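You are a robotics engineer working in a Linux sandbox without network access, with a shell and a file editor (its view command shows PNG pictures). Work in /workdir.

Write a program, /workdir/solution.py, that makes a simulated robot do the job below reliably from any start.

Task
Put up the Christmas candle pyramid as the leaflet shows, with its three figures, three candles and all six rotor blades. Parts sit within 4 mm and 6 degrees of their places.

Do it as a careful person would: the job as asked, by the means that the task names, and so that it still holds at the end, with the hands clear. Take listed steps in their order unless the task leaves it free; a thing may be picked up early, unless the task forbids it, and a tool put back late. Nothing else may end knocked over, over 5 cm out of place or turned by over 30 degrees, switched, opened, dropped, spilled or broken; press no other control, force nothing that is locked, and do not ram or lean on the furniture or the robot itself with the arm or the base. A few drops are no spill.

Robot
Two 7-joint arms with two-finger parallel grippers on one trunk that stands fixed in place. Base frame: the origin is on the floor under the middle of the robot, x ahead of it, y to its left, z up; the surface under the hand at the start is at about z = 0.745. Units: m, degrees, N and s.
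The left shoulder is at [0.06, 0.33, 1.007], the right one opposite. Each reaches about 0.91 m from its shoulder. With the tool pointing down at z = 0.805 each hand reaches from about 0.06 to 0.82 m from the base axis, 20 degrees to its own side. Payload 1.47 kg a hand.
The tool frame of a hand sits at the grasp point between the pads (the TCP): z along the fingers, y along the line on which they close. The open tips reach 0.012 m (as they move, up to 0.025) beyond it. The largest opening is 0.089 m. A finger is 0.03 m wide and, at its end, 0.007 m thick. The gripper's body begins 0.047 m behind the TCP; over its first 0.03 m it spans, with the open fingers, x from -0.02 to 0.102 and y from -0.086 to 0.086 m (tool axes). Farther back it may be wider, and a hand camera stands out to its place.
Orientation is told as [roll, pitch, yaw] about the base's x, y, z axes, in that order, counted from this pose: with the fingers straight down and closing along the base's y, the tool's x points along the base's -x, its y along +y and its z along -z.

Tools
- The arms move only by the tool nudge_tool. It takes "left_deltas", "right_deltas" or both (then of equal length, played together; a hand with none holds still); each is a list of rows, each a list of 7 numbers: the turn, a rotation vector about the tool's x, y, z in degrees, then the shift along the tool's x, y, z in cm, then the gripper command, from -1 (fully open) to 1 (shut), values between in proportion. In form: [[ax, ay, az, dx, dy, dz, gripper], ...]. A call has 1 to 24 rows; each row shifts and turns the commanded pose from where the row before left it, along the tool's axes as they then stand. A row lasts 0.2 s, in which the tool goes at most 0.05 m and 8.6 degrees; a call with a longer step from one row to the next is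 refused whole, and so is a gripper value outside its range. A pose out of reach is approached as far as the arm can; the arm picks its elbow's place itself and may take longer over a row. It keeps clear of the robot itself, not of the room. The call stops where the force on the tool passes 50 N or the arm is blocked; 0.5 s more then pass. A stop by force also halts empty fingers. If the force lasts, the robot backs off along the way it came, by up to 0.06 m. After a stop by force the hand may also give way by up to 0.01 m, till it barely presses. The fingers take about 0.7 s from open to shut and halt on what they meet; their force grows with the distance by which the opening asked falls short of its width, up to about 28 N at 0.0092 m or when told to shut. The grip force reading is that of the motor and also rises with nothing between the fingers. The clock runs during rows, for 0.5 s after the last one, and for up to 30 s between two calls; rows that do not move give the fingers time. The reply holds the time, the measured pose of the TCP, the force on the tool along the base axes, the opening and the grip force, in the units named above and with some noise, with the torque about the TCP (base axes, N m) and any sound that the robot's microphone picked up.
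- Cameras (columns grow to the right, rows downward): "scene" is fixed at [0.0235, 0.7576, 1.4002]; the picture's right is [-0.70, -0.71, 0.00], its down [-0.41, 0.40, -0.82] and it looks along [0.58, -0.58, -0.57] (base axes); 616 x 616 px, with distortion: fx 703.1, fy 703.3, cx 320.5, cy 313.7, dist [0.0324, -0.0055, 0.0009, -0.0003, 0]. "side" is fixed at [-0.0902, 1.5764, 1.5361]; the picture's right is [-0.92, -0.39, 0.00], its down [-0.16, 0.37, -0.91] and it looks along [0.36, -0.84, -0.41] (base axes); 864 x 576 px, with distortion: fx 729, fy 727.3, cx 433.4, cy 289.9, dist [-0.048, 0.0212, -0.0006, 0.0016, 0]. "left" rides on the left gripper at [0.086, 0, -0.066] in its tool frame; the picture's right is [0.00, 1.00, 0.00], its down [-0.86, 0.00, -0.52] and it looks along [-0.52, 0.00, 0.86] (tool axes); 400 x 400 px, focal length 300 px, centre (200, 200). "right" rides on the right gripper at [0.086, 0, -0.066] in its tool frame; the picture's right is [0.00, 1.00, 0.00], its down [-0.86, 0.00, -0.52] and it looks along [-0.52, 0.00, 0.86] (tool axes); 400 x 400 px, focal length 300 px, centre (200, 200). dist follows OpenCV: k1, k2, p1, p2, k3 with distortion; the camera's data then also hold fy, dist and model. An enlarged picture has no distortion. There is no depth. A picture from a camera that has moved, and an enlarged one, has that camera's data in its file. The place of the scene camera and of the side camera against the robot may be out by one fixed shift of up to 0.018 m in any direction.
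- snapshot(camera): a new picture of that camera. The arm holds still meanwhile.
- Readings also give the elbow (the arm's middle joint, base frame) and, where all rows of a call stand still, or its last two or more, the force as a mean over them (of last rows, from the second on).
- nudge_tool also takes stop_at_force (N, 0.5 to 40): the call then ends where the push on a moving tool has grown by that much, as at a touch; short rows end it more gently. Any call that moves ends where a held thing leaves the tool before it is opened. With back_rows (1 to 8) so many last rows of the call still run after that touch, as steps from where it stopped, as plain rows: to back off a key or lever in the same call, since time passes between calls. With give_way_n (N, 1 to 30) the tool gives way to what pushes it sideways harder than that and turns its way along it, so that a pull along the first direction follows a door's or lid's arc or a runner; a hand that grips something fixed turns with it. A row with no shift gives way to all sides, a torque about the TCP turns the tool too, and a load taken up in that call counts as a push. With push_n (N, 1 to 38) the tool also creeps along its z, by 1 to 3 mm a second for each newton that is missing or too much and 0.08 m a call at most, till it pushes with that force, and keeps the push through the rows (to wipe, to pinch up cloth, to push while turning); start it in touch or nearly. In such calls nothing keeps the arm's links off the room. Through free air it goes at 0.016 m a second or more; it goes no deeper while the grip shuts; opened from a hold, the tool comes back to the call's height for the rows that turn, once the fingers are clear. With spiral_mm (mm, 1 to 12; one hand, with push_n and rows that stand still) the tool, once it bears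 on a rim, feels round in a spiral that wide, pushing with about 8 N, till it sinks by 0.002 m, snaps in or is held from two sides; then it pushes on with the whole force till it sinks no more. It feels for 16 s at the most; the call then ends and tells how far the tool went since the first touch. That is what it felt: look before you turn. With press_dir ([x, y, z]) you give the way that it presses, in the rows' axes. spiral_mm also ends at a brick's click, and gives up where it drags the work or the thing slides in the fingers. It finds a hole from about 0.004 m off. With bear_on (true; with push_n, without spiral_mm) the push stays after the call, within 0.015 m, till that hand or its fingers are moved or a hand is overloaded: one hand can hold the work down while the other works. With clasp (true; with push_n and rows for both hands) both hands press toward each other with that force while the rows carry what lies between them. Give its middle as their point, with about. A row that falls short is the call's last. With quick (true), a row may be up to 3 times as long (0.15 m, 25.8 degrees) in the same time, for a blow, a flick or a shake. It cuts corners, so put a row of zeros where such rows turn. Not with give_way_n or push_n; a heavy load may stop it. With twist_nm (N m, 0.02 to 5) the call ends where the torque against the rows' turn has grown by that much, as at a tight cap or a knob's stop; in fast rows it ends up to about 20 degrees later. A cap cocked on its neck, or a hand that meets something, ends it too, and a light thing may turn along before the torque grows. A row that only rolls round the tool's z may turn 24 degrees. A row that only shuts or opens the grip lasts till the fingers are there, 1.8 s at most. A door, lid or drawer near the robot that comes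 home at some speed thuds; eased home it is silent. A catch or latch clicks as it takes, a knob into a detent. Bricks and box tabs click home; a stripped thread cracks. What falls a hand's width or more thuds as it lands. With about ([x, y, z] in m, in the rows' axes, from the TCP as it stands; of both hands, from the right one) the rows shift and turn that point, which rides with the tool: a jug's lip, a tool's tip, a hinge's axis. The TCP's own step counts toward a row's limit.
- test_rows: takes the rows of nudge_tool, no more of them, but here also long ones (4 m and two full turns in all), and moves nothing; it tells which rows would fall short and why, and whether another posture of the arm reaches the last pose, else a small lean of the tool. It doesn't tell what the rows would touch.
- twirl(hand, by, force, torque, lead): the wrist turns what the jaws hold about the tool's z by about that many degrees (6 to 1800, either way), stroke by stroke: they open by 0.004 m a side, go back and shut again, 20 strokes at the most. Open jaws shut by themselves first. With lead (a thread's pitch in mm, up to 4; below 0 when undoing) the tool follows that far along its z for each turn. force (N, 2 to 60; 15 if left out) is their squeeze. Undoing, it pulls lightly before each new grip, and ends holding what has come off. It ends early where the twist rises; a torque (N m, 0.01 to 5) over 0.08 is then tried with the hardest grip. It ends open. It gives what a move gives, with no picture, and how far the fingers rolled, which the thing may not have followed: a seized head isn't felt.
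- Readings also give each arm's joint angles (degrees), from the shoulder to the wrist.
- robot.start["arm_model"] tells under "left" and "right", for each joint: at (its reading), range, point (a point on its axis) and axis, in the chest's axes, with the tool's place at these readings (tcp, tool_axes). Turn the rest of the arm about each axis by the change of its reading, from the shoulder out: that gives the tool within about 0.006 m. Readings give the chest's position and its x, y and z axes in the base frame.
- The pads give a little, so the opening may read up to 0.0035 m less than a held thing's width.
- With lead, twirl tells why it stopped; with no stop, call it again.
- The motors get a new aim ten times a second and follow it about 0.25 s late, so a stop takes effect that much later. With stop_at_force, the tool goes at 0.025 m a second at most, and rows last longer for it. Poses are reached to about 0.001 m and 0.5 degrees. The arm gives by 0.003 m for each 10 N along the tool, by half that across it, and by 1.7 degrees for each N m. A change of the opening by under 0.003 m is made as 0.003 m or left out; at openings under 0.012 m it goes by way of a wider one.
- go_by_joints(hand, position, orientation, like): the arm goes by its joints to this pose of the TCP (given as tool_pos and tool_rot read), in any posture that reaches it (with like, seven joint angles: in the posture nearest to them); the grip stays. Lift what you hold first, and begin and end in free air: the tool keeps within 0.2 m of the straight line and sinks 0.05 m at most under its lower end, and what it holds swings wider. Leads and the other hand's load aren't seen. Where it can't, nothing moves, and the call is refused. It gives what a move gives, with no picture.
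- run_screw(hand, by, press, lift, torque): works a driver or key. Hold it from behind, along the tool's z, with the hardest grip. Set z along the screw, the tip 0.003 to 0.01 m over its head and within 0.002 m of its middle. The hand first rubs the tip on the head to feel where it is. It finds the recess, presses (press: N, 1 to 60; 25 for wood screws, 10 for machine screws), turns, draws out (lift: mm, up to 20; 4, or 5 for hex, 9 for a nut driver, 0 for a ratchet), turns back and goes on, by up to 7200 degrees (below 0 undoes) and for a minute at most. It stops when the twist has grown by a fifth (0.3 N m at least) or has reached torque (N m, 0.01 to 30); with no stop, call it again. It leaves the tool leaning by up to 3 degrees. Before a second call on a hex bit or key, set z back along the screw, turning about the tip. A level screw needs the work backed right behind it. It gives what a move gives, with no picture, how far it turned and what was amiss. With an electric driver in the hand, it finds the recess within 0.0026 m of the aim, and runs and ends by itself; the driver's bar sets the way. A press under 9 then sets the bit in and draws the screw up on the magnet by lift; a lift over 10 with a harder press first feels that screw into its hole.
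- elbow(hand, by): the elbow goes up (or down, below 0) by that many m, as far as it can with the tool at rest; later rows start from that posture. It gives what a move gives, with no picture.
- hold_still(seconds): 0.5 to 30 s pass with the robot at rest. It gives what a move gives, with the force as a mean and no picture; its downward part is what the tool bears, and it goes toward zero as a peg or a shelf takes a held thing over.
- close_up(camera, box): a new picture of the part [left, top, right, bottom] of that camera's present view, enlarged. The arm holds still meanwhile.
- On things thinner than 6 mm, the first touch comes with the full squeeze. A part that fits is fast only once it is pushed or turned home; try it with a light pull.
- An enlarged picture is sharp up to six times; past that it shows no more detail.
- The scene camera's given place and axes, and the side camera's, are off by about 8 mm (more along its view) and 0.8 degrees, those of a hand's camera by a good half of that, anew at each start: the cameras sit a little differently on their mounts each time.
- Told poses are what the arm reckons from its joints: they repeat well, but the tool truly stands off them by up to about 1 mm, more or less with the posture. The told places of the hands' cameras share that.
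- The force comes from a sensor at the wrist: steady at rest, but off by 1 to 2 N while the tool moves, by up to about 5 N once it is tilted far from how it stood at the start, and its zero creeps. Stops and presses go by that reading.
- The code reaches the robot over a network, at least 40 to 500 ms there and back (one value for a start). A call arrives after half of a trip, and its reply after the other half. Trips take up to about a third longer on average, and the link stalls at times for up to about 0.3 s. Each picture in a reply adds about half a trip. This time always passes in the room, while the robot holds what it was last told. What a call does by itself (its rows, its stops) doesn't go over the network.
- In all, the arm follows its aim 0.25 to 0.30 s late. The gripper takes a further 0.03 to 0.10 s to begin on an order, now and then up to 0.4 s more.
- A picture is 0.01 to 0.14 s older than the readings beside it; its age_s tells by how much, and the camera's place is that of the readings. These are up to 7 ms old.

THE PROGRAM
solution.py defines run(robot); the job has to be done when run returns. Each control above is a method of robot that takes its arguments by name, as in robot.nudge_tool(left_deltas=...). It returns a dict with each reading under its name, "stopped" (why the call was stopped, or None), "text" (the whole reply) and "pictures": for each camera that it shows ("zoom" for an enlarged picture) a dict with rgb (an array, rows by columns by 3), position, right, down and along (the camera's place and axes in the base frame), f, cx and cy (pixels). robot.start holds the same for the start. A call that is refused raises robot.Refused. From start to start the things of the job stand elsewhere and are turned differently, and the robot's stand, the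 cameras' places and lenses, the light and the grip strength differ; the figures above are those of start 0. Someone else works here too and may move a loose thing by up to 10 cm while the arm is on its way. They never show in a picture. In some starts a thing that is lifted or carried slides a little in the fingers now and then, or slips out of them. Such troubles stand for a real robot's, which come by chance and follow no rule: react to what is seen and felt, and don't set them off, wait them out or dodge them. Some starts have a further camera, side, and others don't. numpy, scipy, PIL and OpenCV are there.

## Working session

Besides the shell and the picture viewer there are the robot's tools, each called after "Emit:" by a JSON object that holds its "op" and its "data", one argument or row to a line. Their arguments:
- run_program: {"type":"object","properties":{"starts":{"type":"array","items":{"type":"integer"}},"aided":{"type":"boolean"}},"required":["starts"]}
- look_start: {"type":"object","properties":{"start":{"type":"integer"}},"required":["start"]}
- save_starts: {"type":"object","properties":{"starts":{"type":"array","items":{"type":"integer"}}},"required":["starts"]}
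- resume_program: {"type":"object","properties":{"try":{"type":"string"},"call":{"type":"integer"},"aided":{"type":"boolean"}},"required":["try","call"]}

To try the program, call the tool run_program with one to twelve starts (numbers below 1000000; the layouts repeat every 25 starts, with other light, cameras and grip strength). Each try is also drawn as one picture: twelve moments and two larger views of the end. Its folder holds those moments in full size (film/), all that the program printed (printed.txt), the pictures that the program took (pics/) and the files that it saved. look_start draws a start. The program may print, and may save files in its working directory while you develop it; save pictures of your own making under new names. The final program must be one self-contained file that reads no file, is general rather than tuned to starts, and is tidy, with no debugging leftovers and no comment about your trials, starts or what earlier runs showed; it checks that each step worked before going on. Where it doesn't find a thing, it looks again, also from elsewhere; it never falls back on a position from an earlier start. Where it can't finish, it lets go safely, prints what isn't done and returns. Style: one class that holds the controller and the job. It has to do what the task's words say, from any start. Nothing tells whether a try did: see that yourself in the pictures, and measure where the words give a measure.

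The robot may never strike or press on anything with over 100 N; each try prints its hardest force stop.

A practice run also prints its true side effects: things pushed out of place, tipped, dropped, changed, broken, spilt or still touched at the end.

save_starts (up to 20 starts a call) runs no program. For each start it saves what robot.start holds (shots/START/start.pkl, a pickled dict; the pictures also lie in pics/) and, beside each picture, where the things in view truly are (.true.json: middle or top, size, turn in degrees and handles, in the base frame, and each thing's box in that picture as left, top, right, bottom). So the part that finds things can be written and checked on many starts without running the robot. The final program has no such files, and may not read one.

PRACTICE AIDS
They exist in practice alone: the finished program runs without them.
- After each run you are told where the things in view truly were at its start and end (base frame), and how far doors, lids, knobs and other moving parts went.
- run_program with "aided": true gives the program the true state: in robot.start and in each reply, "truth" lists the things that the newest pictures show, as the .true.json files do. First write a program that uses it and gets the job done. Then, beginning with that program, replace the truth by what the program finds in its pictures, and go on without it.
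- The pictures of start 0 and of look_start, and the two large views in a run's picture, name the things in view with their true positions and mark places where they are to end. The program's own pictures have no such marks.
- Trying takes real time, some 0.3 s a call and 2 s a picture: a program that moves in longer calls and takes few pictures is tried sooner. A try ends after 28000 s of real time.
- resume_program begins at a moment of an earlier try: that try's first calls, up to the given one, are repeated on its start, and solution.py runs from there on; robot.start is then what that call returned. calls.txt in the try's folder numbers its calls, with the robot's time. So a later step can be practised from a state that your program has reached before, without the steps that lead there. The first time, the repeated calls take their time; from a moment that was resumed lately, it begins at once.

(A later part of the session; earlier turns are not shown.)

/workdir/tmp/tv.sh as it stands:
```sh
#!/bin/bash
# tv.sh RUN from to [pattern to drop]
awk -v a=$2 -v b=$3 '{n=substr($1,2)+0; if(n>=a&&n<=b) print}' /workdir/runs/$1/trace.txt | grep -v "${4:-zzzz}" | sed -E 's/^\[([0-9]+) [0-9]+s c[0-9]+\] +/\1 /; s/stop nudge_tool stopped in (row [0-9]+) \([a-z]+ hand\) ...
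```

```bash
cd /workdir; sed -n 620,930p src/e_job.py
```

```text
        sketches = {width: hand_sketch(width + 2 * thing.slack) for width in {grip.width for grip in grips}}
        sketches = np.array([sketches[grip.width] for grip in grips])
        gaps = np.where(tools[..., 2, 2] < -0.2, 1.0, 0.0)
        for part in np.split(sketches, [12], 1):
            live = np.nonzero(gaps > MM)
            gaps[live] = np.minimum(gaps[live], clearance(carried(tools[live], part[live[0]]), obstacles, 12 * MM))
        costs, live = np.array([squeeze(gaps)] * 2), gaps > MM
        if live.any():
            _, some, index = np.unique(np.round(tools[live][:, :3, :2].reshape(-1, 6), 2), True, True, axis=0)
            for hand, mine in zip(HANDS, costs):
                mine[live] += solve(self.arms[hand], tools[live][some])[1][index.ravel()] + 0.15 * self.parked[hand]
        # After failures, chance leads to other ways of doing it.
        whims = self.luck.random((2, 1, len(tools[0]))) + self.luck.random((len(grips), 1))
        whims *= 0.5 * min(thing.failures, 3)
        return Record(pose=pose, rise=rise, tools=tools, costs=costs + whims + extra + 0.15, extras=whims + extra,
                      is_seat=is_seat, checked=np.zeros((2, len(grips)), bool))

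    def seat_costs(self, kind):
        """The holder, its open places and their cost: far ones go first, and the rotor stays in balance."""
        holder, seats = self.free_seats(kind)
        places = np.array([(holder.pose @ seat)[:3, 3] for seat in seats])
        if kind == "blade":
            weight = sum(child.seat[:3, 0] for child in self.children(holder))
            return holder, seats, np.array([0.6 * norm(weight + seat[:3, 0]) for seat in seats])
        return holder, seats, (kind in FIGURES) * 15 * (norm(places[:, :2]).max() - norm(places[:, :2]))

    def stopovers(self, thing, attitude):
        """Free places between and on the trays where a thing can be laid down in this attitude."""
        trays = self.all_of("frame tray", "blade tray")
        first, second = (apply(holder.pose, np.linspace([-0.1, 0, 0], [0.1, 0, 0], 9)) for holder in trays)
        spots = np.vstack([first + share * (second - first) for share in np.linspace(-0.15, 1.15, 33)])
        spots[:, 2] = self.floor(spots)
        resting = shift(*-attitude[:3, :3] @ thing.shape.middle - attitude[:3, 3]) @ attitude
        resting[2, 3] -= lowest(thing.shape, resting) + TABLE
        shadow = apply(resting, thing.shape.skin) * [1, 1, 0] + 3 * MM * UP
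        footprint = thinned(np.vstack([shadow + polar(12 * MM, angle) for angle in range(0, 360, 60)]), 6 * MM)
        frames = np.array([shift(*spot) @ np.array(around(0, 0, 8)) for spot in spots])
        free = clearance(carried(frames, dots(footprint)), self.obstacles(thing), 2 * MM, table=False) > MM
        room = clearance(dots(spots + 0.05 * UP)[:, None], self.obstacles(thing, *trays), 0.15, table=False)
        chosen = []
        for i in np.argsort(-room - 0.1 * free.mean(1)):
            if len(chosen) < 8 and free[i].any() and all(norm(spots[i] - spots[other]) > 0.1 for other in chosen):
                chosen.append(i)
        return list(frames[chosen][free[chosen]] @ resting)

    def examine(self, thing, chart, side, grip):
        """Replaces the first guess of a chart's costs, for one hand and one grip, by the real ones."""
        hand, live = HANDS[side], np.isfinite(chart.costs[side, grip])
        opening = GRIPS[thing.kind][grip].width + 2 * thing.slack
        costs = self.hand_costs(hand, thing, chart.tools[grip, live], opening, chart.rise)
        chart.costs[side, grip, live] = costs + chart.extras[side, grip, live] + 0.15 * self.parked[hand]
        chart.checked[side, grip] = True

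    def seat_charts(self, thing):
        """Charts of the open seats; only exact grips will do there."""
        holder, seats, extras = self.seat_costs(thing.kind)
        inexact = np.where([grip.exact for grip in GRIPS[thing.kind]], 0, np.inf)[:, None]
        return [self.chart(thing, holder.pose @ seat, SEATS[thing.kind].free + 0.02, extra + inexact, True)
                for seat, extra in zip(seats, extras)]

    def stop_charts(self, thing, *attitudes):
        poses = [pose for attitude in attitudes for pose in self.stopovers(thing, attitude)]
        return [self.chart(thing, pose, LIFT, 1.5) for pose in poses]

    def cheapest_way(self, thing, start, ends, stops=(), limit=np.inf):
        """The best grip from the start to one of the ends, or to a stop from which another grip gets there; or None."""
        grips, charts, first_stop = GRIPS[thing.kind], [start, *ends, *stops], len(ends) + 1
        own = np.array([grip.cost for grip in grips])
        best = np.array([chart.costs.min(-1) for chart in charts])
        for _ in range(500 if ends else 0):
            finishes = best[1:first_stop] + own
            onward = best[first_stop:] + finishes.min(0)
            totals = best[0] + np.vstack([best[:1] + np.inf, finishes,
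                                          best[first_stop:] + own + onward.min((1, 2), keepdims=True)])
            if totals.min() >= limit:
                break
            target, side, grip = np.unravel_index(np.argmin(totals), totals.shape)
            needs = [(0, side, grip), (target, side, grip)]
            if target >= first_stop:
                second = np.unravel_index(np.argmin(onward[target - first_stop]), best[0].shape)
                needs += [(target, *second), (1 + np.argmin(finishes[:, second[0], second[1]]), *second)]
            unchecked = next((need for need in needs if not charts[need[0]].checked[need[1:]]), None)
            if unchecked is None:
                tool = start.tools[grip, np.argmin(start.costs[side, grip])]
                stop = None if charts[target].is_seat else charts[target].pose
                return Record(cost=totals.min(), hand=HANDS[side], thing=thing, width=grips[grip].width,
                              grip=inverse(thing.pose) @ tool, stop=stop)
            self.examine(thing, charts[unchecked[0]], *unchecked[1:])
            best[unchecked] = charts[unchecked[0]].costs[unchecked[1:]].min()
        return None

    def plan_from(self, thing, start):
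        """The way to a seat, by a stop-over if need be; failing that, to any place where the thing lies better."""
        flipped = thing.kind == "blade" and tilt(thing.pose) > 100
        ends = self.stop_charts(thing, *ON_TIP) if flipped else self.seat_charts(thing)
        plan = self.cheapest_way(thing, start, ends)
        if plan and plan.cost < 7 + 5 * thing.moves:
            return plan
        stops = self.stop_charts(thing, ON_BACK if flipped else LYING.get(thing.kind, np.eye(4)))
        plan = self.cheapest_way(thing, start, ends, stops) or plan
        stops = [stop for stop in stops if thing.moves < 3 and norm((stop.pose - thing.pose)[:3, 3]) > 0.02]
        stops.sort(key=lambda stop: -np.isfinite(stop.costs).sum())
        for handiest in (stops[:4], stops[:12], stops):
            plan = plan or self.cheapest_way(thing, start, handiest)
        return plan

    def plan(self, thing):
        """How to take a thing, with the jaws less wide open if there is no other way; or None."""
        for thing.slack in (SLACK, SLACK / 2):
            start = self.chart(thing, thing.pose, LIFT)
            plan = np.isfinite(start.costs).any() and self.plan_from(thing, start)
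            if plan:
                return plan
        return None

    def best_spin(self, hub, blade):
        """The turn of the rotor that brings an open slot best within reach for a blade, by a stop-over if need be."""
        rest, start = hub.pose, self.chart(blade, blade.pose, LIFT)
        best, least = 0, np.inf
        for attitudes, reluctance in (([], 1), ([LYING["blade"]], 100)):
            stops = self.stop_charts(blade, *attitudes)
            for angle in sorted(range(-150, 181, 30), key=abs):
                effort = reluctance * (1.2 * bool(angle) + abs(angle) / 100)
                if least > effort + 2:
                    self.relocate(hub, spun(rest[:3, 3], angle) @ rest)
                    plan = self.cheapest_way(blade, start, self.seat_charts(blade), stops, least - effort)
                    best, least = (angle, plan.cost + effort) if plan else (best, least)
            self.relocate(hub, rest)
            if np.isfinite(least) or tilt(blade.pose) > 100 or not np.isfinite(start.costs).any():
                break
        return best

    def plan_spin(self, hub, angle):
        """How to take the hub by its knob so that the hand can turn it by this angle; or None."""
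        rest, change, grips = hub.pose, spun(hub.pose[:3, 3], angle), GRIPS["hub"]
        chart, opening, plans = self.chart(hub, rest, 0), grips[0].width + 2 * hub.slack, []
        for hand, guesses in zip(HANDS, chart.costs + np.array([grip.cost for grip in grips])[:, None]):
            order = np.argsort(guesses, None)[:min(300, np.isfinite(guesses).sum())]
            if not len(order):
                continue
            tools, arm = chart.tools.reshape(-1, 4, 4)[order], self.arms[hand]
            costs = guesses.ravel()[order] + self.hand_costs(hand, hub, tools, opening, 0)
            costs += solve(arm, change @ tools, solve(arm, tools)[0])[1]
            self.relocate(hub, change @ rest)
            costs += self.hand_costs(hand, hub, change @ tools, opening, 0)
            self.relocate(hub, rest)
            plans += [Record(cost=cost, hand=hand, thing=hub, width=grips[0].width, grip=inverse(rest) @ tool)
                      for cost, tool in zip(costs, tools) if np.isfinite(cost)]
        return min(plans, key=lambda plan: plan.cost, default=None)

    def plan_shove(self, thing):
        """How to push or turn a thing with the shut fingers so that more grips suit it; or None."""
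        points, obstacles = apply(thing.pose, thinned(thing.shape.skin, 3 * MM)), self.obstacles(thing)
        wedged, plans = clearance(dots(points + MM * UP), obstacles, 0), []
        for angle, side in product(range(0, 360, 20), (0, -0.7, 0.7)) if wedged > -2.5 * MM else ():
            way, across = polar(1, angle), polar(1, angle + 90)
            contact = points.mean(0) + side * np.ptp(points @ across) / 2 * across
            sweep = np.array([pushed(points, contact, step * way) for step in np.linspace(0.005, 0.04, 8)])
            steps = np.sum(np.cumprod(clearance(carried(sweep, dots(points + MM * UP)), obstacles) > wedged - MM))
            spots = self.luck.choice(points, 250) - self.luck.uniform(0.004, 0.025, (250, 1)) * way
            spots = spots[np.abs((spots - contact) @ across) < 0.015]
            if steps < 3 or not len(spots):
                continue
            tools = np.array([shift(*spot) @ leaning(self.luck.uniform(-180, 180), self.luck.uniform(0, 55))
                              @ shift(16 * MM, 0, -TIP) for spot in spots])
            misses = clearance(carried(shift(*0.008 * way) @ tools, whole_hand(NARROW)), [thing], table=False) > 0
            grips = np.isfinite(self.chart(thing, sweep[steps - 1] @ thing.pose, LIFT).costs).sum()
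            push = 0.005 * (steps + 1) * way
            for hand in HANDS:
                costs = self.hand_costs(hand, None, tools, NARROW, 0) + np.where(misses, np.inf, 0)
                for share in (0.5, 1):
                    live = np.isfinite(costs)
                    costs[live] += self.hand_costs(hand, thing, shift(*share * push) @ tools[live], NARROW, 0) / 2
                plans.append(Record(cost=costs.min() - np.log(1 + grips) - 0.2 * steps + self.luck.random(), hand=hand,
                                    tool=tools[np.argmin(costs)], push=push))
        return min((plan for plan in plans if np.isfinite(plan.cost)), key=lambda plan: plan.cost, default=None)

    def best_hold(self, hand, poses, extras, rise):
        """The tool pose for the handiest of these poses of the held part, or None; a tight fit will do by now."""
        load, tool = self.held[hand], self.tool(hand)
        tools = np.array([pose @ spins(load.kind) @ inverse(load.in_hand) for pose in poses])
        for leeway in (0, 1.8 * MM):
            costs = self.hand_costs(hand, load, tools.reshape(-1, 4, 4), load.width + 2 * load.slack, rise, leeway)
            costs = costs.reshape(len(poses), -1) + np.array(extras)[:, None]
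            costs += 0.1 * np.array([norm(twist(tool, row)) for row in tools])
            if np.isfinite(costs).any():
                return tools[np.unravel_index(np.argmin(costs), costs.shape)]
        return None

    def is_covered(self, thing):
        """Whether another loose thing lies on it."""
        points = apply(thing.pose, thinned(thing.shape.skin, 3 * MM))
        loose = [other for other in self.obstacles(thing) if other.kind in SEATS and not other.parent]
        above = np.vstack([points + rise * MM * UP for rise in (5, 12, 20)])
        return clearance(dots(above), loose, table=False) < -0.5 * MM

    # ------------------------------------------------------------ taking and placing

    def inspect(self, plan):
        """Finds a thing's exact pose from two views on the way to the planned grip; False if it is not there."""
        hand, thing, before = plan.hand, plan.thing, plan.thing.pose
        base, points = before @ plan.grip @ BACK_OFF, apply(before, thinned(thing.shape.skin, thing.shape.radius / 3))
        self.clear_for(hand)
        self.set_jaws(hand, plan.width + 2 * thing.slack)
        self.move(hand, self.outlook(hand, shift(0, 0, 0.03) @ base, points, [thing], base, (0, -20, 20)))
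        views = [self.picture(hand)]
        if self.locate(thing, views, (2.5, 2.5, 2, 4, 4, 4)) < SEEN:
            return False
        self.move(hand, self.outlook(hand, base, points, [thing], self.tool(hand)))
        views.append(self.picture(hand, apply(thing.pose, thing.shape.skin)))
        if self.locate(thing, views, (2, 2, 2, 3, 3, 3)) < SEEN or norm((thing.pose - before)[:3, 3]) > 0.03:
            return False
        if thing.kind == "blade" and tilt(thing.pose) > 15 and self.turned_over(thing, views):
            raise Setback("the blade lies the other way up")
        return True

    def turned_over(self, blade, views):
        """Whether close views show a blade's peg on its other side; if so, notes that."""
        sights, others = [(view, blade.shape, np.eye(4)) for view in views], self.surroundings(blade)
        (_, support), (pose, other_support) = (fit(sights, guess, (1.5, 1.5, 1.5, 2, 2, 2), others=others)
                                               for guess in (blade.pose, blade.pose @ TWINS["blade"]))
        if other_support > support + 0.015:
            blade.pose = pose
        return blade.pose is pose

    def grasp(self, plan):
        """Closes the fingers on a thing as planned; tells the force that the hand read while it was empty."""
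        hand, thing = plan.hand, plan.thing
        goal = thing.pose @ plan.grip
        if clearance(carried(goal, whole_hand(plan.width + 2 * thing.slack)), self.obstacles(thing)) < -0.5 * MM:
            raise Setback(f"the {thing.kind} lies otherwise than it seemed")
        self.move(hand, goal @ shift(0, 0, -0.035))
        near, idle = self.glide(hand, goal @ shift(0, 0, -0.01), 5 * MM, touch=5), self.force(hand)
        if near:
            self.glide(hand, goal, 2 * MM, touch=4)
        if norm((self.tool(hand) - goal)[:3, 3]) > 2.5 * MM:
            self.glide(hand, goal @ BACK_OFF)
            raise Setback(f"the fingers met something on their way to the {thing.kind}")
        self.set_jaws(hand, 0)
        if not -4.5 * MM < self.gap(hand) - plan.width < 2.5 * MM:
            self.let_go(hand, thing, max(plan.width, self.gap(hand)))
            raise Setback(f"the fingers did not close on the {thing.kind}")
        return idle

    def let_go(self, hand, thing, width):
        self.set_jaws(hand, width + 2 * thing.slack)
        self.glide(hand, self.aim[hand] @ BACK_OFF, 5 * MM, touch=5)

    def spin(self, plan, angle):
        """Turns the rotor by the hub's knob."""
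        hand, hub = plan.hand, plan.thing
        if not self.inspect(plan):
            raise Setback("the hub can't be made out")
        self.grasp(plan)
        start, in_hand = self.aim[hand], inverse(self.tool(hand)) @ hub.pose
        for part in np.linspace(0, angle, 1 + abs(angle) // 15)[1:]:
            if not self.glide(hand, spun(hub.pose[:3, 3], part) @ start, touch=8):
                break
        self.relocate(hub, self.tool(hand) @ in_hand)
        self.let_go(hand, hub, plan.width)

    def shove(self, thing):
        """Pushes a thing that no grip suits a little way off, if the fingers can get at it."""
        plan = self.plan_shove(thing)
        if plan:
            self.clear_for(plan.hand)
            self.set_jaws(plan.hand, NARROW)
            self.move(plan.hand, plan.tool @ BACK_OFF)
            if self.glide(plan.hand, plan.tool, 3 * MM, touch=3):
                self.slide(plan.hand, plan.push, 3 * MM, touch=3)
                self.slide(plan.hand, -3 * MM * unit(plan.push))
            self.glide(plan.hand, self.aim[plan.hand] @ BACK_OFF, 5 * MM, touch=5)
            self.lose(thing)

    def press_home(self, plan):
        """Pushes a gripped thing that is stuck part way down into its place."""
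        hand, thing, place = plan.hand, plan.thing, self.seat_under(plan.thing)
        thing.presses += 1
        self.slide(hand, -(place.off[2, 3] + 4 * MM) * thing.pose[:3, 2], MM, touch=8)
        self.let_go(hand, thing, plan.width)
        self.verify(hand, thing, place.holder, place.seat)

    def take(self, plan):
        """Looks closely at a thing, grips it and lifts it."""
        hand, thing = plan.hand, plan.thing
        if not self.inspect(plan):
            self.lose(thing)
            raise Setback(f"the {thing.kind} is not where it was")
        if self.note_if_seated(thing):
            return
        idle = self.grasp(plan)
        if self.seat_under(thing) and (thing.presses < 2 or thing.kind == "blade"):
            self.press_home(plan)
            return
        thing.gripped = inverse(self.tool(hand)) @ thing.pose
        thing.gripped[1, 3] -= apply(thing.gripped @ plan.grip, PADS[:3, 3])[1]
        thing.in_hand, thing.width, thing.stop, thing.origin = thing.gripped, plan.width, plan.stop, thing.pose
        thing.tries, self.held[hand] = 0, thing
        self.lift(hand, idle)

    def lift(self, hand, idle):
        """Lifts the gripped part; if it binds, so that the tray hangs on it, works it loose or sets it back."""
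        load, start = self.held[hand], self.aim[hand]
        most = 1.1 + 0.1 * min(load.failures, 3) + 0.7 * (load.kind == "turntable")
        for rise in (5 * MM, 5 * MM, LIFT - 10 * MM):
            lifted = self.slide(hand, rise * UP, 3 * MM, touch=15)
            for _ in range(5 if lifted and tilt(load.pose) < 30 else 0):
                if (idle - self.force(hand)) @ UP > most:
                    self.wriggle(hand)
            if not lifted or (idle - self.force(hand)) @ UP > most:
                self.glide(hand, start @ shift(0, 0, MM), 2 * MM, touch=4)
```

```bash
cd /workdir; cat src/d_grip.py src/b_parts.py; cat tmp/pk.py
```

```text
# ---------------------------------------------------------------- grips and seats

ORDER = (("turntable",), FIGURES, ("candle",), ("pillar",), ("shaft",), ("yoke",), ("hub",), ("blade",))


def seating(holder, places, depth, free=None):
    """What takes a part, its places there, and the heights above them at which it enters and is free (mm)."""
    return Record(holder=holder, places=places, depth=depth * MM, free=(free or depth) * MM)


SEATS = {"turntable": seating("plinth", around(0, 18, 1), 9),
         **dict.fromkeys(FIGURES, seating("turntable", around(32, 3, 3), 8)),
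         "candle": seating("plinth", around(77, 18, 3), 13), "pillar": seating("plinth", around(66, 6, 3, 60), 10),
         "shaft": seating("turntable", around(0, 14, 1), 20), "yoke": seating("plinth", around(0, 123, 1, 60), 10, 33),
         "hub": seating("shaft", around(0, 112.2, 1), 11), "blade": seating("hub", around(18, 14, 6), 11)}
# How far each holder may be from where it was last seen (mm along, and degrees about, x, y and z).
PLAY = {"plinth": (2, 2, 1.5, 0.3, 0.3, 1), "turntable": (2, 2, 1.5, 0.5, 0.5, 5), "shaft": (2, 2, 1.5, 1, 1, 1),
        "hub": (2, 2, 1.5, 3, 3, 5)}
LYING = {**dict.fromkeys(FIGURES, turn("y", 94)), **dict.fromkeys(RODS, turn("y", 90)),
         "blade": turn("y", 10) @ turn("x", -32)}
# A blade that is let go like this, standing on its tip, falls over onto its right side.
ON_TIP = [turn("y", slope) for slope in (55, 70)]
ON_BACK = turn("y", 6) @ turn("x", 148)
DROOP = turn("y", 4)
KEYED = ("yoke", "blade")
TIP = tip_depth(0.014)
PADS = shift(0, 0, TIP - 0.01)
BACK_OFF = shift(0, 0, -0.045)
LIFT = 0.03
SLACK = 4 * MM


def rod_grips(low, high, width, exact=True):
    """Grips across a round part, with the pads on its band from low to high (mm); inexact ones only move it aside."""
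    band, grips = np.linspace(low, high, 30)[:, None] * MM * UP, []
    pitches = range(-135, 136, 15) if exact else (*range(-135, -44, 15), *range(45, 136, 15))
    asides = (-12.5, -6.5, 0, 6.5, 12.5) if exact else (-9, 0, 9)
    for pitch, depth, aside in product(pitches, (3.5, 5.5, 9, 14), asides):
        pose = shift(*band.mean(0)) @ leaning(0, pitch) @ shift(aside * MM, 0, depth * MM - TIP)
        local = apply(inverse(pose), band) / MM
        inset = np.minimum(14.6 - np.abs(local[:, 0]), TIP / MM - 1 - local[:, 2])
        if inset.max() > (2.4 if high - low < 5 else 1.9):
            cost = 2 / min(inset.max(), 7) + 3 / (4 + (high - low) * np.mean(inset > 0)) + 0.01 * abs(aside)
            grips.append(Record(pose=pose, width=width * MM, cost=cost + min(((pitch - 25) / 65) ** 2, 2), exact=exact))
    return grips


def bar_grips(first, last, height, width, places, floors, roll=0):
    """Grips with the pads' lower corners on the sides of a bar that runs along x (mm).

    A rolled grip holds the bar by its edges, which is good enough only for moving it aside.
    """
    face = MM * np.array(list(product(np.arange(first, last), [0], np.arange(0.5, height))))
    rolled = shift(0, 0, height / 2 * MM) @ turn("x", roll) @ shift(0, 0, -height / 2 * MM)
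    across, grips = np.abs(rolled[1, 1:3]) @ [width, height] * MM, []
    for azimuth, pitch, x, z in product((0, 180), (-25, -15, 5, 15, 25, 35, 45, 55), places, floors):
        pose = shift(x * MM, 0, z * MM) @ leaning(azimuth, pitch) @ shift(np.sign(pitch) * 16 * MM, 0, -TIP)
        local = apply(inverse(pose), face)
        area = np.sum((np.abs(local[:, 0]) < 14.6 * MM) & (local[:, 2] < TIP - MM))
        if area > 30:
            crowded = first < 0 < azimuth and pitch < 20  # a blade held so brings the fingers up to the hub's knob
            grips.append(Record(pose=rolled @ pose, width=across, exact=not roll,
                                cost=60 / area + ((pitch - 30) / 60) ** 2 + bool(roll) + 0.8 * crowded))
    return grips


def usable(kind, grips):
    """The grips in which only the pads touch the part."""
    part = [Record(shape=SHAPES[kind], pose=np.eye(4))]
    balls = carried(np.array([grip.pose for grip in grips]), whole_hand(grips[0].width + 3 * MM))
    return [grip for grip, gap in zip(grips, clearance(balls, part, table=False)) if gap > 1.1 * MM]


GRIPS = {kind: [grip for grips in sorts for grip in usable(kind, grips)] for kind, sorts in {
    "turntable": [rod_grips(17, 33, 22)],
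    "fir": [rod_grips(15.5, 17.5, 26.9), rod_grips(28, 30, 24)],
    "snowman": [rod_grips(17, 25, 24), rod_grips(37, 47.5, 20)],
    "candle": [rod_grips(28, 50, 14), rod_grips(3, 22, 14, False)],
    "pillar": [rod_grips(97, 117, 14), rod_grips(10, 30, 14, False), rod_grips(55, 75, 14, False)],
    "shaft": [rod_grips(89, 111, 10), rod_grips(4, 26, 10, False), rod_grips(45, 67, 10, False)],
    "hub": [rod_grips(29.5, 37.5, 15.8)],
    "yoke": [bar_grips(15, 55, 8, 15.6, (22, 28, 34, 40, 46), (1.5,))],
    "blade": [bar_grips(-4, 23, 10.3, 8.8, range(-4, 23, 3), (-2, 1.5, 4)),
              *[bar_grips(-4, 23, 10.3, 8.8, (-4, 2, 8, 14, 20), (-1, 2), roll)
                for roll in (-30, 30, 45, 60, 180, 210, 225, 240)]]}.items()}


def spins(kind):
    """Turns about a part's own axis after which it looks, or serves, the same."""
    return np.array(around(0, 0, {"blade": 1, "yoke": 3}.get(kind, 24)))


def levelled(kind, pose):
    """The pose; that of a round part is spun about its axis until its y is level."""
    return pose @ turn("z", heading(pose[2, :2])) if kind not in KEYED and abs(pose[2, 2]) < 0.95 else pose


def tilt(pose):
    return angle_between(pose[:3, 2], UP)


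def twist(a, b):
    """The turn from one pose to another, as a rotation vector in the first one's axes."""
    return Rotation.from_matrix(a[:3, :3].T @ b[..., :3, :3]).as_rotvec()


def pushed(points, contact, push):
    """How a thing made of these points slides and turns on the table under a push at the contact."""
    middle = points.mean(0)
    lever, spread = np.cross(contact - middle, unit(push))[2], np.sum(np.var(points[:, :2], 0))
    angle = np.degrees(norm(push) * lever / (spread + lever ** 2))
    return shift(*push * spread / (spread + lever ** 2)) @ spun(middle, angle)


def squeeze(gaps):
    """A cost for passing things this closely; infinite where it would mean touching them."""
    return np.where(gaps > MM, 1.5 * np.exp(-np.maximum(gaps - MM, 0) / (3 * MM)), np.inf)


# ---------------------------------------------------------------- the kit (mm; z is up as each part ends)

def turned(outline, colour, pose=np.eye(4), spacing=MM):
    """A turned solid from the (radius, height) corners of its outside."""
    return lathe([(0, outline[0][1]), *outline, (0, outline[-1][1])], colour, pose, spacing)


def around(radius, height, count, first=0):
    return [turn("z", first + 360 * i / count) @ shift(radius * MM, 0, height * MM) for i in range(count)]


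def tray(racks):
    rims = [(-135, -131, -130, 130), (131, 135, -130, 130), (-135, 135, -130, -126), (-135, 135, 126, 130)]
    return body([prism(box(-134, 134, -129, 129), 0, 6, "blue", spacing=3 * MM),
                 *[prism(box(*rim), 5, 9.5, "pale", spacing=2 * MM) for rim in rims],
                 *[prism(box(*rack[:4]), 5, rack[4], "pale", spacing=2 * MM) for rack in racks]])


FIGURE_FOOT = turned([(2.2, 0), (3, 0.8), (3, 8), (9, 8.01), (9, 11)], "pale")
SHAPES = {
    "plinth": body(
        [turned([(94.9, 0), (94.9, 16)], "dark", spacing=2 * MM),
         turned([(11, 15), (11, 18), (4, 18.01), (4, 25.8), (2.8, 27)], "brass", spacing=0.6 * MM),
         *[turned([(15, 15), (15, 18), (9.6, 18.01), (9.6, 31), (8.4, 31), (7.3, 29.8), (7.3, 18)], "brass", place,
                  0.6 * MM) for place in around(77, 0, 3)]],
        [turned([(4.2, 4), (4.2, 15.1), (5.1, 16), (5.11, 17)], "", place, 0.6 * MM)
         for place in around(66, 0, 3, 60)]),
    "turntable": body(
        [turned([(48, 0), (48, 11), (11, 11.01), (11, 34), (6.4, 34), (5.2, 32.8), (5.2, 14)], "pale")],
        [turned([(3.25, 2), (3.25, 10.2), (4.1, 11), (4.11, 12)], "", place, 0.5 * MM) for place in around(32, 0, 3)]),
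    "fir": body([FIGURE_FOOT, turned([(3.6, 10), (3.6, 16.1), (13.45, 16.11), (7, 28.8), (12, 28.81), (7, 41.5),
                                      (9.15, 41.51), (0.8, 60)], "green")]),
    "snowman": body([FIGURE_FOOT,
                     turned([(6, 10.8), (10, 13), (11.95, 16.3), (11.95, 25.8), (10.4, 28.8), (6.5, 31.3), (6.5, 34),
                             (9, 36.4), (9, 43), (7.3, 45.8), (5, 47)], "white"),
                     turned([(6.8, 31.2), (8.4, 32.5), (6.8, 33.9)], "red"),
                     turned([(9.45, 46.7), (9.45, 48.2), (5.9, 48.21), (6.45, 58)], "black")]),
    "candle": body([turned([(6.2, 0), (7, 0.8), (7, 51.8), (4, 54.8)], "red"),
                    turned([(0.7, 54), (0.7, 60.5)], "white")]),
    "pillar": body([turned([(3.1, 0), (4, 0.9), (4, 10), (7, 10.01), (7, 23), (5, 25.8), (7, 29.5), (5.4, 33.5),
                            (6.6, 51), (7, 72), (5.4, 94), (7, 98), (5, 101.7), (7, 104.5), (7, 117), (4, 117.01),
                            (4, 126.1), (3.1, 127)], "pale")]),
    "shaft": body([turned([(4, 0), (5, 1), (5, 111.5), (4.3, 112.2)], "dark"),
                   turned([(2.5, 111), (2.5, 122.2), (1.3, 123.4)], "steel", spacing=0.5 * MM)]),
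    "yoke": body([turned([(15, 0), (15, 8)], "dark"),
                  *[turned([(11, 0), (11, 8)], "dark", end) for end in around(66, 0, 3)],
                  *[prism(box(9, 61, -7.8, 7.8), 0, 8, "dark", arm) for arm in around(0, 0, 3)]],
                 [turned([(radius - 0.9, -1), (radius, 0), (radius, 8), (radius - 0.9, 9)], "", place, 0.6 * MM)
                  for radius, place in [(5.9, np.eye(4))] + [(4.5, end) for end in around(66, 0, 3)]]),
    "hub": body([turned([(28, 0), (28, 14), (6, 14.01), (4.9, 26), (7.9, 30), (7.9, 37), (2, 47)], "red")],
                [prism(box(-4.2, 4.2, -2.75, 2.75), -14, 0, "", slot, 0.5 * MM) for slot in around(18, 14, 6)]),
    "blade": body([prism(rounded([(24, -10.1), (96, -23.1), (96, 23.1), (24, 10.1)], [3, 12.2, 12.2, 3]), -1.05, 1.05,
                         "pale", shift(0, 0, 5.2 * MM) @ turn("x", 32)),
                   prism(box(-4.5, 29.5, -4.4, 4.4), 0, 10.3, "pale", spacing=0.5 * MM),
                   prism(box(-3.95, 3.95, -2.4, 2.4), -11, 0.5, "pale", spacing=0.5 * MM)]),
    "frame tray": tray([(85, 115.5, -116, 116, 18)]),
    "blade tray": tray([(-117.6, -89.7, -120, 120, 15.5), (-49.6, 114.4, 96.2, 121.8, 20),
                        (-49.6, 114.4, -26.3, -1.3, 20)]),
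    "leaflet": body([prism(box(0, 2, -210.5, 210.5), 0, 313, "white", shift(0, 0, 3 * MM) @ turn("y", 29.5), 3 * MM)]),
}
import glob,re,sys
for f in sorted(glob.glob('runs/0[2-9]*/trace.txt')):
    kind=None
    if f<'runs/'+sys.argv[1]: continue
    for l in open(f):
        if 'TAKE' in l: kind=l.split('TAKE')[1].split()[0]; take=l.split('TAKE')[1].strip()
        if '  insert ' in l: d=' '.join(l.split('insert')[1].split()[:2]); seat=l.split('seat')[1].split()[:6]
        if 'inserted' in l: ok=l.split('inserted')[1].split()[0]
        if 'pecks' in l and kind=='blade':
            p=eval(l.split('pecks')[1]); print(f[5:16],l.split()[0][1:],d,'yaw',seat[5],ok,len(p),p[-2:])
```

```bash
cd /workdir; OMP_NUM_THREADS=1 python3 tmp/show.py 035_start75 4 1 p165 p166 p168 p173 p184 p187 p189; W=200 tmp/tv.sh 035_start75 735 1060 'detect\|appraise' | head -120
```

```text
735 fit#302 blade p [141] sup 0.82 by [-2.2 -2.5 -0.3] [0.1 0.2 0.1] -> 564.1 -19.0 764.2 -1.6 2.1 -89.8
737 fit#303 blade p [141, 142] sup 0.83 by [-0.2 0. 0.8] [ 0.4 -2.1 -0.5] -> 564.4 -19.0 765.3 0.5 2.5 -90.2
744 dF [-0.1 -0.1 -0.6]
744 lifted gap 0.0094 F [-0.1 -0.9 0.2]
748 fit#304 hub p [143] sup 0.35 by [0.6 4.3 0.2] [-2.9 0.3 3.7] -> 703.2 134.2 889.8 -0.4 2.5 -51.9
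748 fit#305 hub p [143] sup 0.30 by [-0.3 3.8 -1.1] [-0.6 3.6 -0.1] -> 702.3 134.7 888.7 -1.1 7.2 -35.8
748 fit#306 hub p [143] sup 0.31 by [-1.5 2.4 -1.3] [-1.8 0.2 -0.4] -> 703.6 133.2 888.4 -0.3 4.3 -15.9
748 fit#307 hub p [143] sup 0.66 by [-2.3 1. -1.8] [-0.3 0.1 0. ] -> 703.7 133.2 887.9 1.2 4.7 4.6
748 fit#308 hub p [143] sup 0.30 by [-3.1 -0.4 -1.6] [ 1.1 0.4 -3.1] -> 703.4 133.5 888.1 2.6 4.6 21.6
748 fit#309 hub p [143] sup 0.36 by [-3.2 -2.1 -1.5] [2. 0.8 1.9] -> 703.4 133.2 888.2 3.5 3.7 46.6
748 fit#310 hub p [143] sup 0.45 by [-2.5 -3.9 -1.5] [ 3.4 1.7 -0.9] -> 703.4 133.2 888.2 4.5 2.3 63.8
748 fit#311 hub p [143] sup 0.40 by [-0.8 3.1 -0.7] [-2.8 1.8 1.6] -> 703.4 133.8 888.1 -3.1 4.5 -54.1
748 fit#312 hub p [143] sup 0.29 by [-2.1 1.9 -1. ] [-1. 1.6 -0.6] -> 703.1 134.1 887.9 -1.8 6.4 -36.2
748 fit#313 hub p [143] sup 0.30 by [-2.7 -0. -1.1] [-1.3 -1.4 -0.5] -> 704.2 133.0 887.6 -0.9 4.1 -16.0
748 fit#314 hub p [143] sup 0.67 by [-2.9 -1.8 -1.1] [ 0.9 -0.9 -0.2] -> 704.0 133.1 887.6 0.8 4.8 4.5
748 fit#315 hub p [143] sup 0.32 by [-2.7 -3.3 -0.9] [ 2.3 -0. -3.4] -> 703.6 133.4 887.9 2.1 4.8 21.4
748 fit#316 hub p [143] sup 0.32 by [-1.8 -4.4 -0.8] [1.8 0.9 1.5] -> 703.6 132.8 887.9 1.9 5.0 46.3
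748 fit#317 hub p [143] sup 0.37 by [-0.6 -5.5 -0.6] [ 2.6 2.1 -1.5] -> 703.4 132.8 888.2 3.1 4.3 63.3
748 fit#318 hub p [143] sup 0.66 by [-1. 0.2 -0. ] [ 0.3 0.2 -0. ] -> 702.9 133.5 888.8 1.2 5.0 4.5
749 fit#319 blade p [144] sup 0.60 by [-0.1 1.6 -0.1] [-0.5 0.1 -1.1] -> 689.6 175.3 950.8 -1.0 -4.8 -176.4
749 fit#320 blade p [144] sup 0.72 by [ 0.2 1.8 -1. ] [ 0.4 0.2 -0.8] -> 689.9 175.8 949.9 -1.9 -4.8 -176.1
749 SLID?
757 fit#321 finger p [145] sup 0.46 by [1. 2.5 0.1] [ 0. -0. -0.] -> 1.0 2.6 0.0 0.0 -0.0 -0.0
757 fit#322 blade p [144, 145] sup 0.50 by [1.9 2.2 0.2] [ 0.1 0.9 -1.8] -> 691.6 175.4 950.6 -1.6 -5.6 -177.1
757 fit#323 blade p [144, 145] sup 0.49 by [-1.5 1.6 9.7] [-0.4 15.2 -1.1] -> 691.6 175.6 950.5 -2.1 -5.9 -176.7
757 fit#324 blade p [144, 145] sup 0.50 by [ 3.3 2.6 -9.7] [ 1.2 -12.4 -1.3] -> 691.7 176.2 949.9 -1.9 -6.2 -176.2
757 fit#325 blade p [144, 145] sup 0.15 by [-2.9 -1.6 7.9] [-1.1 7.5 2.4] -> 695.8 175.5 958.3 -1.1 17.7 -173.5
757 fit#326 blade p [144, 145] sup 0.16 by [-1.6 -0.1 -5.3] [-0.5 0.4 0.2] -> 678.9 173.7 944.8 -1.4 -35.1 -174.5
757 MEASURED 2 -2.0 -0.6 -0.3 -0.3 -0.9 -1.8
761 fit#327 hub p [143, 145, 146] sup 0.56 by [ 0.5 -0. -0.7] [0. 0.2 0.2] -> 703.3 133.4 888.1 1.2 5.2 4.6
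761 fit#328 hub p [143, 145, 146] sup 0.54 by [-0.6 -0.1 -0. ] [-0.5 -0.1 -0. ] -> 702.8 133.1 888.8 0.7 5.1 4.6
763 fit#329 blade p [147] sup 0.55 by [-0.6 0. -1.5] [ 0.5 -0.9 1.4] -> 686.4 132.3 921.7 -1.0 -4.2 -173.8
763 fit#330 blade p [147] sup 0.71 by [-1.9 -0. -1.1] [ 0.5 -0.6 1.5] -> 685.1 132.4 921.8 -1.1 -4.5 -173.7
763 SLID?
763 fit#331 hub p [143, 145, 146, 147] sup 0.58 by [ 0.4 0.1 -0.5] [0.3 0.1 0. ] -> 703.2 133.4 888.3 1.0 5.2 4.6
763 fit#332 hub p [143, 145, 146, 147] sup 0.54 by [-0.5 -0.1 -0. ] [-0.2 -0. 0. ] -> 702.8 133.2 888.8 0.8 5.1 4.6
764 insert az5 lean10 camlow seat 686.2 131.6 904.4 -0.8 -5.1 -175.4 from -0.1 0.4 15.4 0.2 0.1 0.2 F [-0.1 -1.1 0. ]
766 touch row 13 [[-0.5, -0.6, 1.6]]
769 touch row 13 [[-0.4, -0.8, 1.5]]
770 touch row 8 [[-0.5, -0.8, 2.0]]
770 inserted True 0.4 -0.1 4.7 0.2 0.1 0.3 F [-0.5 -0.8 2. ]
770 pecks [[-0.4, 0.5, 5.5], [0.7, 0.2, 5.1], [0.4, -0.1, 4.7]]
770 letgo gap 0.0094 F [-0.5 -0.8 2. ]
771 SOUND ['heard: thud']
773 fit#333 hub p [148] sup 0.28 by [1.7 0.7 0.3] [-4.2 3.7 1.3] -> 702.1 133.5 889.2 -4.6 3.9 -54.5
773 fit#334 hub p [148] sup 0.18 by [0.8 1.1 1. ] [-2.7 -1.1 2.1] -> 703.3 133.9 889.8 -0.8 2.7 -33.4
773 fit#335 hub p [148] sup 0.25 by [ 0.9 1. -0.4] [-1.8 1.5 3. ] -> 702.6 133.6 888.5 -1.3 6.2 -12.6
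773 fit#336 hub p [148] sup 0.41 by [ 0.3 0.4 -0.3] [-0.1 0.2 1.1] -> 702.9 133.5 888.5 0.8 5.3 5.8
773 fit#337 hub p [148] sup 0.25 by [-0.2 -0.2 -0.4] [ 0.6 1.1 -3.8] -> 702.6 133.2 888.5 1.8 5.9 21.0
773 fit#338 hub p [148] sup 0.22 by [-0.3 -1.1 -0.4] [0.9 2. 2. ] -> 702.7 132.3 888.5 2.9 5.9 46.9
773 fit#339 hub p [148] sup 0.25 by [-0.5 -1.6 -0.1] [ 3.6 1.8 -0.5] -> 703.1 133.1 888.7 4.0 2.6 64.4
773 fit#340 hub p [148] sup 0.28 by [ 1.2 -1.1 0.3] [-0.5 5.7 -0.2] -> 702.2 133.1 889.2 -5.0 2.8 -55.7
773 fit#341 hub p [148] sup 0.19 by [ 1.1 -0.8 0.9] [0.7 2.5 1.8] -> 703.4 133.8 889.7 -0.9 2.4 -33.6
773 fit#342 hub p [148] sup 0.22 by [ 1.6 -0.7 -0.1] [0.3 4.4 3.2] -> 703.2 133.8 888.7 -0.7 4.3 -12.2
773 fit#343 hub p [148] sup 0.36 by [ 1.9 -0.3 -1. ] [-1.1 4.4 0.3] -> 703.6 133.6 887.9 -0.8 4.5 4.9
773 fit#344 hub p [148] sup 0.23 by [ 0.8 -1.8 0.3] [ 2. -0.7 -0.9] -> 704.6 133.4 889.1 1.5 -1.4 23.8
773 fit#345 hub p [148] sup 0.22 by [ 1.4 -0.6 -0.4] [-0.6 4. -4.3] -> 703.4 133.6 888.5 2.3 3.3 40.4
773 fit#346 hub p [148] sup 0.23 by [ 0.6 -1.7 0.3] [ 2.1 -0.6 -2.5] -> 704.5 133.7 889.1 0.4 -2.2 62.1
773 fit#347 hub p [148] sup 0.32 by [ 2.3 -2.2 -0.2] [-0.5 6.1 0.7] -> 704.0 133.5 888.5 0.8 -1.0 -174.7
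773 fit#348 hub p [148] sup 0.23 by [ 1.7 -1.6 -0.1] [-1.7 -0.6 -7.8] -> 705.7 133.4 888.7 2.6 5.1 -163.0
773 fit#349 hub p [148] sup 0.19 by [ 1.5 -1.4 -0.1] [-1.8 -1.4 -2. ] -> 705.3 133.8 888.7 3.1 4.8 -137.2
773 fit#350 hub p [148] sup 0.22 by [ 1.8 -1.9 0.1] [-0.4 1.1 -1. ] -> 704.0 133.8 888.8 -0.0 4.3 -116.4
773 fit#351 hub p [148] sup 0.19 by [2.4 0. 1.6] [-2.8 1.2 -1.5] -> 704.3 134.4 890.3 -0.1 2.3 -96.9
773 fit#352 hub p [148] sup 0.23 by [ 1.7 -0.4 0.1] [-1.6 0.6 -0.6] -> 703.5 134.0 888.9 -0.1 3.8 -76.1
773 fit#353 hub p [148] sup 0.28 by [1.7 0.7 0.3] [-4.2 3.7 1.3] -> 702.1 133.5 889.2 -4.6 3.9 -54.5
773 fit#354 hub p [148] sup 0.18 by [0.8 1.1 1. ] [-2.7 -1.1 2.1] -> 703.3 133.9 889.8 -0.8 2.7 -33.4
773 fit#355 hub p [148] sup 0.25 by [ 0.9 1. -0.4] [-1.8 1.5 3. ] -> 702.6 133.6 888.5 -1.3 6.2 -12.6
773 fit#356 hub p [148] sup 0.41 by [ 0.3 0.4 -0.3] [-0.1 0.2 1.1] -> 702.9 133.5 888.5 0.8 5.3 5.8
773 fit#357 hub p [148] sup 0.25 by [-0.2 -0.2 -0.4] [ 0.6 1.1 -3.8] -> 702.6 133.2 888.5 1.8 5.9 21.0
773 fit#358 hub p [148] sup 0.22 by [-0.3 -1.1 -0.4] [0.9 2. 2. ] -> 702.7 132.3 888.5 2.9 5.9 46.9
773 fit#359 hub p [148] sup 0.25 by [-0.5 -1.6 -0.1] [ 3.6 1.8 -0.5] -> 703.1 133.1 888.7 4.0 2.6 64.4
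773 fit#360 hub p [148] sup 0.18 by [ 0.3 -1. 0.7] [-0. 1.4 4.5] -> 704.5 132.5 889.5 2.2 5.3 89.3
773 fit#361 hub p [148] sup 0.20 by [ 0.3 -2.4 -0.6] [ 3.5 1.2 -2.3] -> 704.7 133.0 888.1 1.2 1.5 102.3
773 fit#362 hub p [148] sup 0.29 by [ 0.6 -3.1 0.2] [ 3.9 7.9 -0.7] -> 702.4 133.1 889.0 5.1 -2.5 124.0
773 fit#363 hub p [148] sup 0.17 by [ 0.6 -2.3 0.2] [ 2. 2.3 -1.5] -> 704.5 133.5 889.0 0.6 2.1 143.1
773 fit#364 hub p [148] sup 0.17 by [ 0.8 -1.8 0.1] [0.8 2.1 1.4] -> 704.6 134.0 888.9 0.6 2.9 166.1
773 fit#365 hub p [148] sup 0.32 by [ 2.3 -2.2 -0.2] [-0.5 6.1 0.7] -> 704.0 133.5 888.5 0.8 -1.0 -174.7
773 fit#366 hub p [148] sup 0.40 by [ 1.5 -0.9 -0.3] [-0.5 3.9 0.7] -> 703.4 133.6 888.6 0.1 -3.9 -174.7
773 fit#367 hub p [148] sup 0.24 by [ 0.7 -2.2 0.4] [2.7 0.3 1.1] -> 704.0 133.5 889.3 -2.5 0.9 -154.3
773 fit#368 hub p [148] sup 0.24 by [ 1.4 -1.2 0.2] [-0. 3.9 -0.6] -> 703.1 133.5 889.1 -2.7 -2.8 -135.9
773 fit#369 hub p [148] sup 0.24 by [ 0.8 -2. -0.8] [ 2.4 -1.8 -1.9] -> 704.9 133.6 888.1 0.6 3.0 -117.2
773 fit#370 hub p [148] sup 0.22 by [ 1.4 -1.1 0.3] [ 0.6 3.3 -1.9] -> 703.4 133.7 889.2 -3.3 0.2 -97.3
773 fit#371 hub p [148] sup 0.24 by [ 1.3 -1. 0.1] [ 0.2 2.4 -4.8] -> 703.6 133.6 889.0 -2.3 0.7 -80.1
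773 fit#372 hub p [148] sup 0.28 by [ 1.2 -1.1 0.3] [-0.5 5.7 -0.2] -> 702.2 133.1 889.2 -5.0 2.8 -55.7
773 fit#373 hub p [148] sup 0.19 by [ 1.1 -0.8 0.9] [0.7 2.5 1.8] -> 703.4 133.8 889.7 -0.9 2.4 -33.6
773 fit#374 hub p [148] sup 0.22 by [ 1.6 -0.7 -0.1] [0.3 4.4 3.2] -> 703.2 133.8 888.7 -0.7 4.3 -12.2
773 fit#375 hub p [148] sup 0.36 by [ 1.9 -0.3 -1. ] [-1.1 4.4 0.3] -> 703.6 133.6 887.9 -0.8 4.5 4.9
773 fit#376 hub p [148] sup 0.23 by [ 0.8 -1.8 0.3] [ 2. -0.7 -0.9] -> 704.6 133.4 889.1 1.5 -1.4 23.8
773 fit#377 hub p [148] sup 0.22 by [ 1.4 -0.6 -0.4] [-0.6 4. -4.3] -> 703.4 133.6 888.5 2.3 3.3 40.4
773 fit#378 hub p [148] sup 0.23 by [ 0.6 -1.7 0.3] [ 2.1 -0.6 -2.5] -> 704.5 133.7 889.1 0.4 -2.2 62.1
773 fit#379 hub p [148] sup 0.21 by [ 1. -1.1 0.6] [ 0.7 2.2 -1.4] -> 703.8 133.7 889.5 2.2 -0.4 83.3
773 fit#380 hub p [148] sup 0.22 by [ 0.6 -1.6 -0.9] [ 1.6 1.6 -1.4] -> 703.6 133.7 887.9 1.1 -2.0 103.2
773 fit#381 hub p [148] sup 0.29 by [ 0.9 -1.3 0.3] [-0.6 5.8 -0.4] -> 702.1 133.1 889.3 5.1 -2.8 124.1
773 fit#382 hub p [148] sup 0.20 by [ 1.2 -1.1 0.2] [0. 2.8 2. ] -> 703.7 133.6 889.0 1.5 -2.3 146.6
773 fit#383 hub p [148] sup 0.24 by [ 1.2 -0.9 0.3] [0.5 3.8 3.4] -> 703.2 133.9 889.1 0.4 -3.9 168.0
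773 fit#384 hub p [148] sup 0.40 by [ 1.5 -0.9 -0.3] [-0.5 3.9 0.7] -> 703.4 133.6 888.6 0.1 -3.9 -174.7
773 CHECK ROTOR
785 fit#385 hub p [149, 150] sup 0.22 by [-0.4 -0.4 -0.5] [-0.4 -1.4 -1.9] -> 702.2 133.9 888.3 1.8 4.0 -57.1
785 fit#386 hub p [149, 150] sup 0.23 by [ 4. -0.9 0.6] [-2.1 2.9 -5.8] -> 705.0 132.4 889.4 -2.6 6.1 -41.4
785 fit#387 hub p [149, 150] sup 0.22 by [ 3. -0.6 1.6] [-2.7 -0.9 -4.2] -> 705.7 131.9 890.3 -1.5 3.5 -19.7
785 fit#388 hub p [149, 150] sup 0.52 by [ 2.1 -0.8 2.3] [-0.8 0.1 1.1] -> 704.9 132.0 891.1 0.0 5.3 5.6
785 fit#389 hub p [149, 150] sup 0.29 by [ 1.4 -0.8 2.3] [-1.2 -1.8 -3.8] -> 705.3 131.8 891.1 -1.0 4.0 20.7
785 fit#390 hub p [149, 150] sup 0.26 by [ 1.6 -1.8 2.1] [ 0. 1.3 -0.7] -> 704.8 131.3 891.0 1.8 6.0 44.0
785 fit#391 hub p [149, 150] sup 0.31 by [ 1.8 -2.9 2.1] [ 2.6 1.9 -0. ] -> 705.3 131.4 890.9 3.7 3.6 64.9
785 fit#392 hub p [149, 150] sup 0.26 by [ 1.2 -2.9 -0.8] [-0.9 -2.6 -3.6] -> 705.6 131.2 888.0 1.7 -2.1 -59.0
785 fit#393 hub p [149, 150] sup 0.25 by [ 3.5 -2.1 1.6] [-0.6 2.9 0.9] -> 705.7 132.0 890.4 -2.1 2.0 -34.5
785 fit#394 hub p [149, 150] sup 0.21 by [ 3.2 -2.3 1.9] [-1.1 3. -4.9] -> 705.4 131.6 890.8 -1.9 2.5 -20.3
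785 fit#395 hub p [149, 150] sup 0.53 by [ 3.5 -2.2 2.1] [-0.6 5.2 1. ] -> 704.9 131.9 891.0 -0.1 5.2 5.6
785 fit#396 hub p [149, 150] sup 0.28 by [ 2.4 -1.1 1.9] [-3. -1.5 -3.5] -> 706.5 132.0 890.7 -3.4 -0.2 21.1
785 fit#397 hub p [149, 150] sup 0.22 by [ 0.7 -2.8 0. ] [-0.1 -4.3 0.5] -> 706.0 131.5 888.9 -3.1 -3.0 45.2
785 fit#398 hub p [149, 150] sup 0.20 by [-0.3 -1.7 0.7] [-0.9 -4.6 -1.4] -> 705.2 132.4 889.5 -4.5 -1.2 63.2
785 fit#399 hub p [149, 150] sup 0.52 by [ 0.6 -0.2 0. ] [-0.2 -0.2 -0. ] -> 705.6 131.6 889.8 -0.3 5.1 5.6
785 fit#400 blade p [149, 150] sup 0.22 by [0.1 0.6 1.7] [ 0.3 -0.4 -0.6] -> 689.1 130.2 907.4 0.1 -0.6 -175.0
785 LOOK AGAIN blade
796 fit#401 hub p [151, 152] sup 0.24 by [3.2 2. 0.7] [-1.8 1.2 4.7] -> 704.7 132.4 890.5 -2.3 4.3 -49.9
796 fit#402 hub p [151, 152] sup 0.21 by [ 1.2 0.6 -0.2] [-0.1 1.1 -5.8] -> 704.1 131.6 889.6 -1.1 5.9 -40.3
796 fit#403 hub p [151, 152] sup 0.22 by [-0.4 1.3 0.7] [-2.2 -1. -3.4] -> 704.5 131.5 890.5 -2.1 3.5 -18.0
796 fit#404 hub p [151, 152] sup 0.45 by [-1.6 0.3 1.8] [0.5 0.5 0.1] -> 703.8 132.2 891.6 0.3 5.5 5.8
796 fit#405 hub p [151, 152] sup 0.23 by [-0.6 -2.7 -0.9] [ 1.2 0.9 -0.6] -> 705.5 130.3 889.0 1.2 5.4 25.1
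796 fit#406 hub p [151, 152] sup 0.22 by [-2.1 -2.6 1.2] [ 1.4 2.7 -2.9] -> 703.7 131.7 891.1 2.6 6.1 43.0
```

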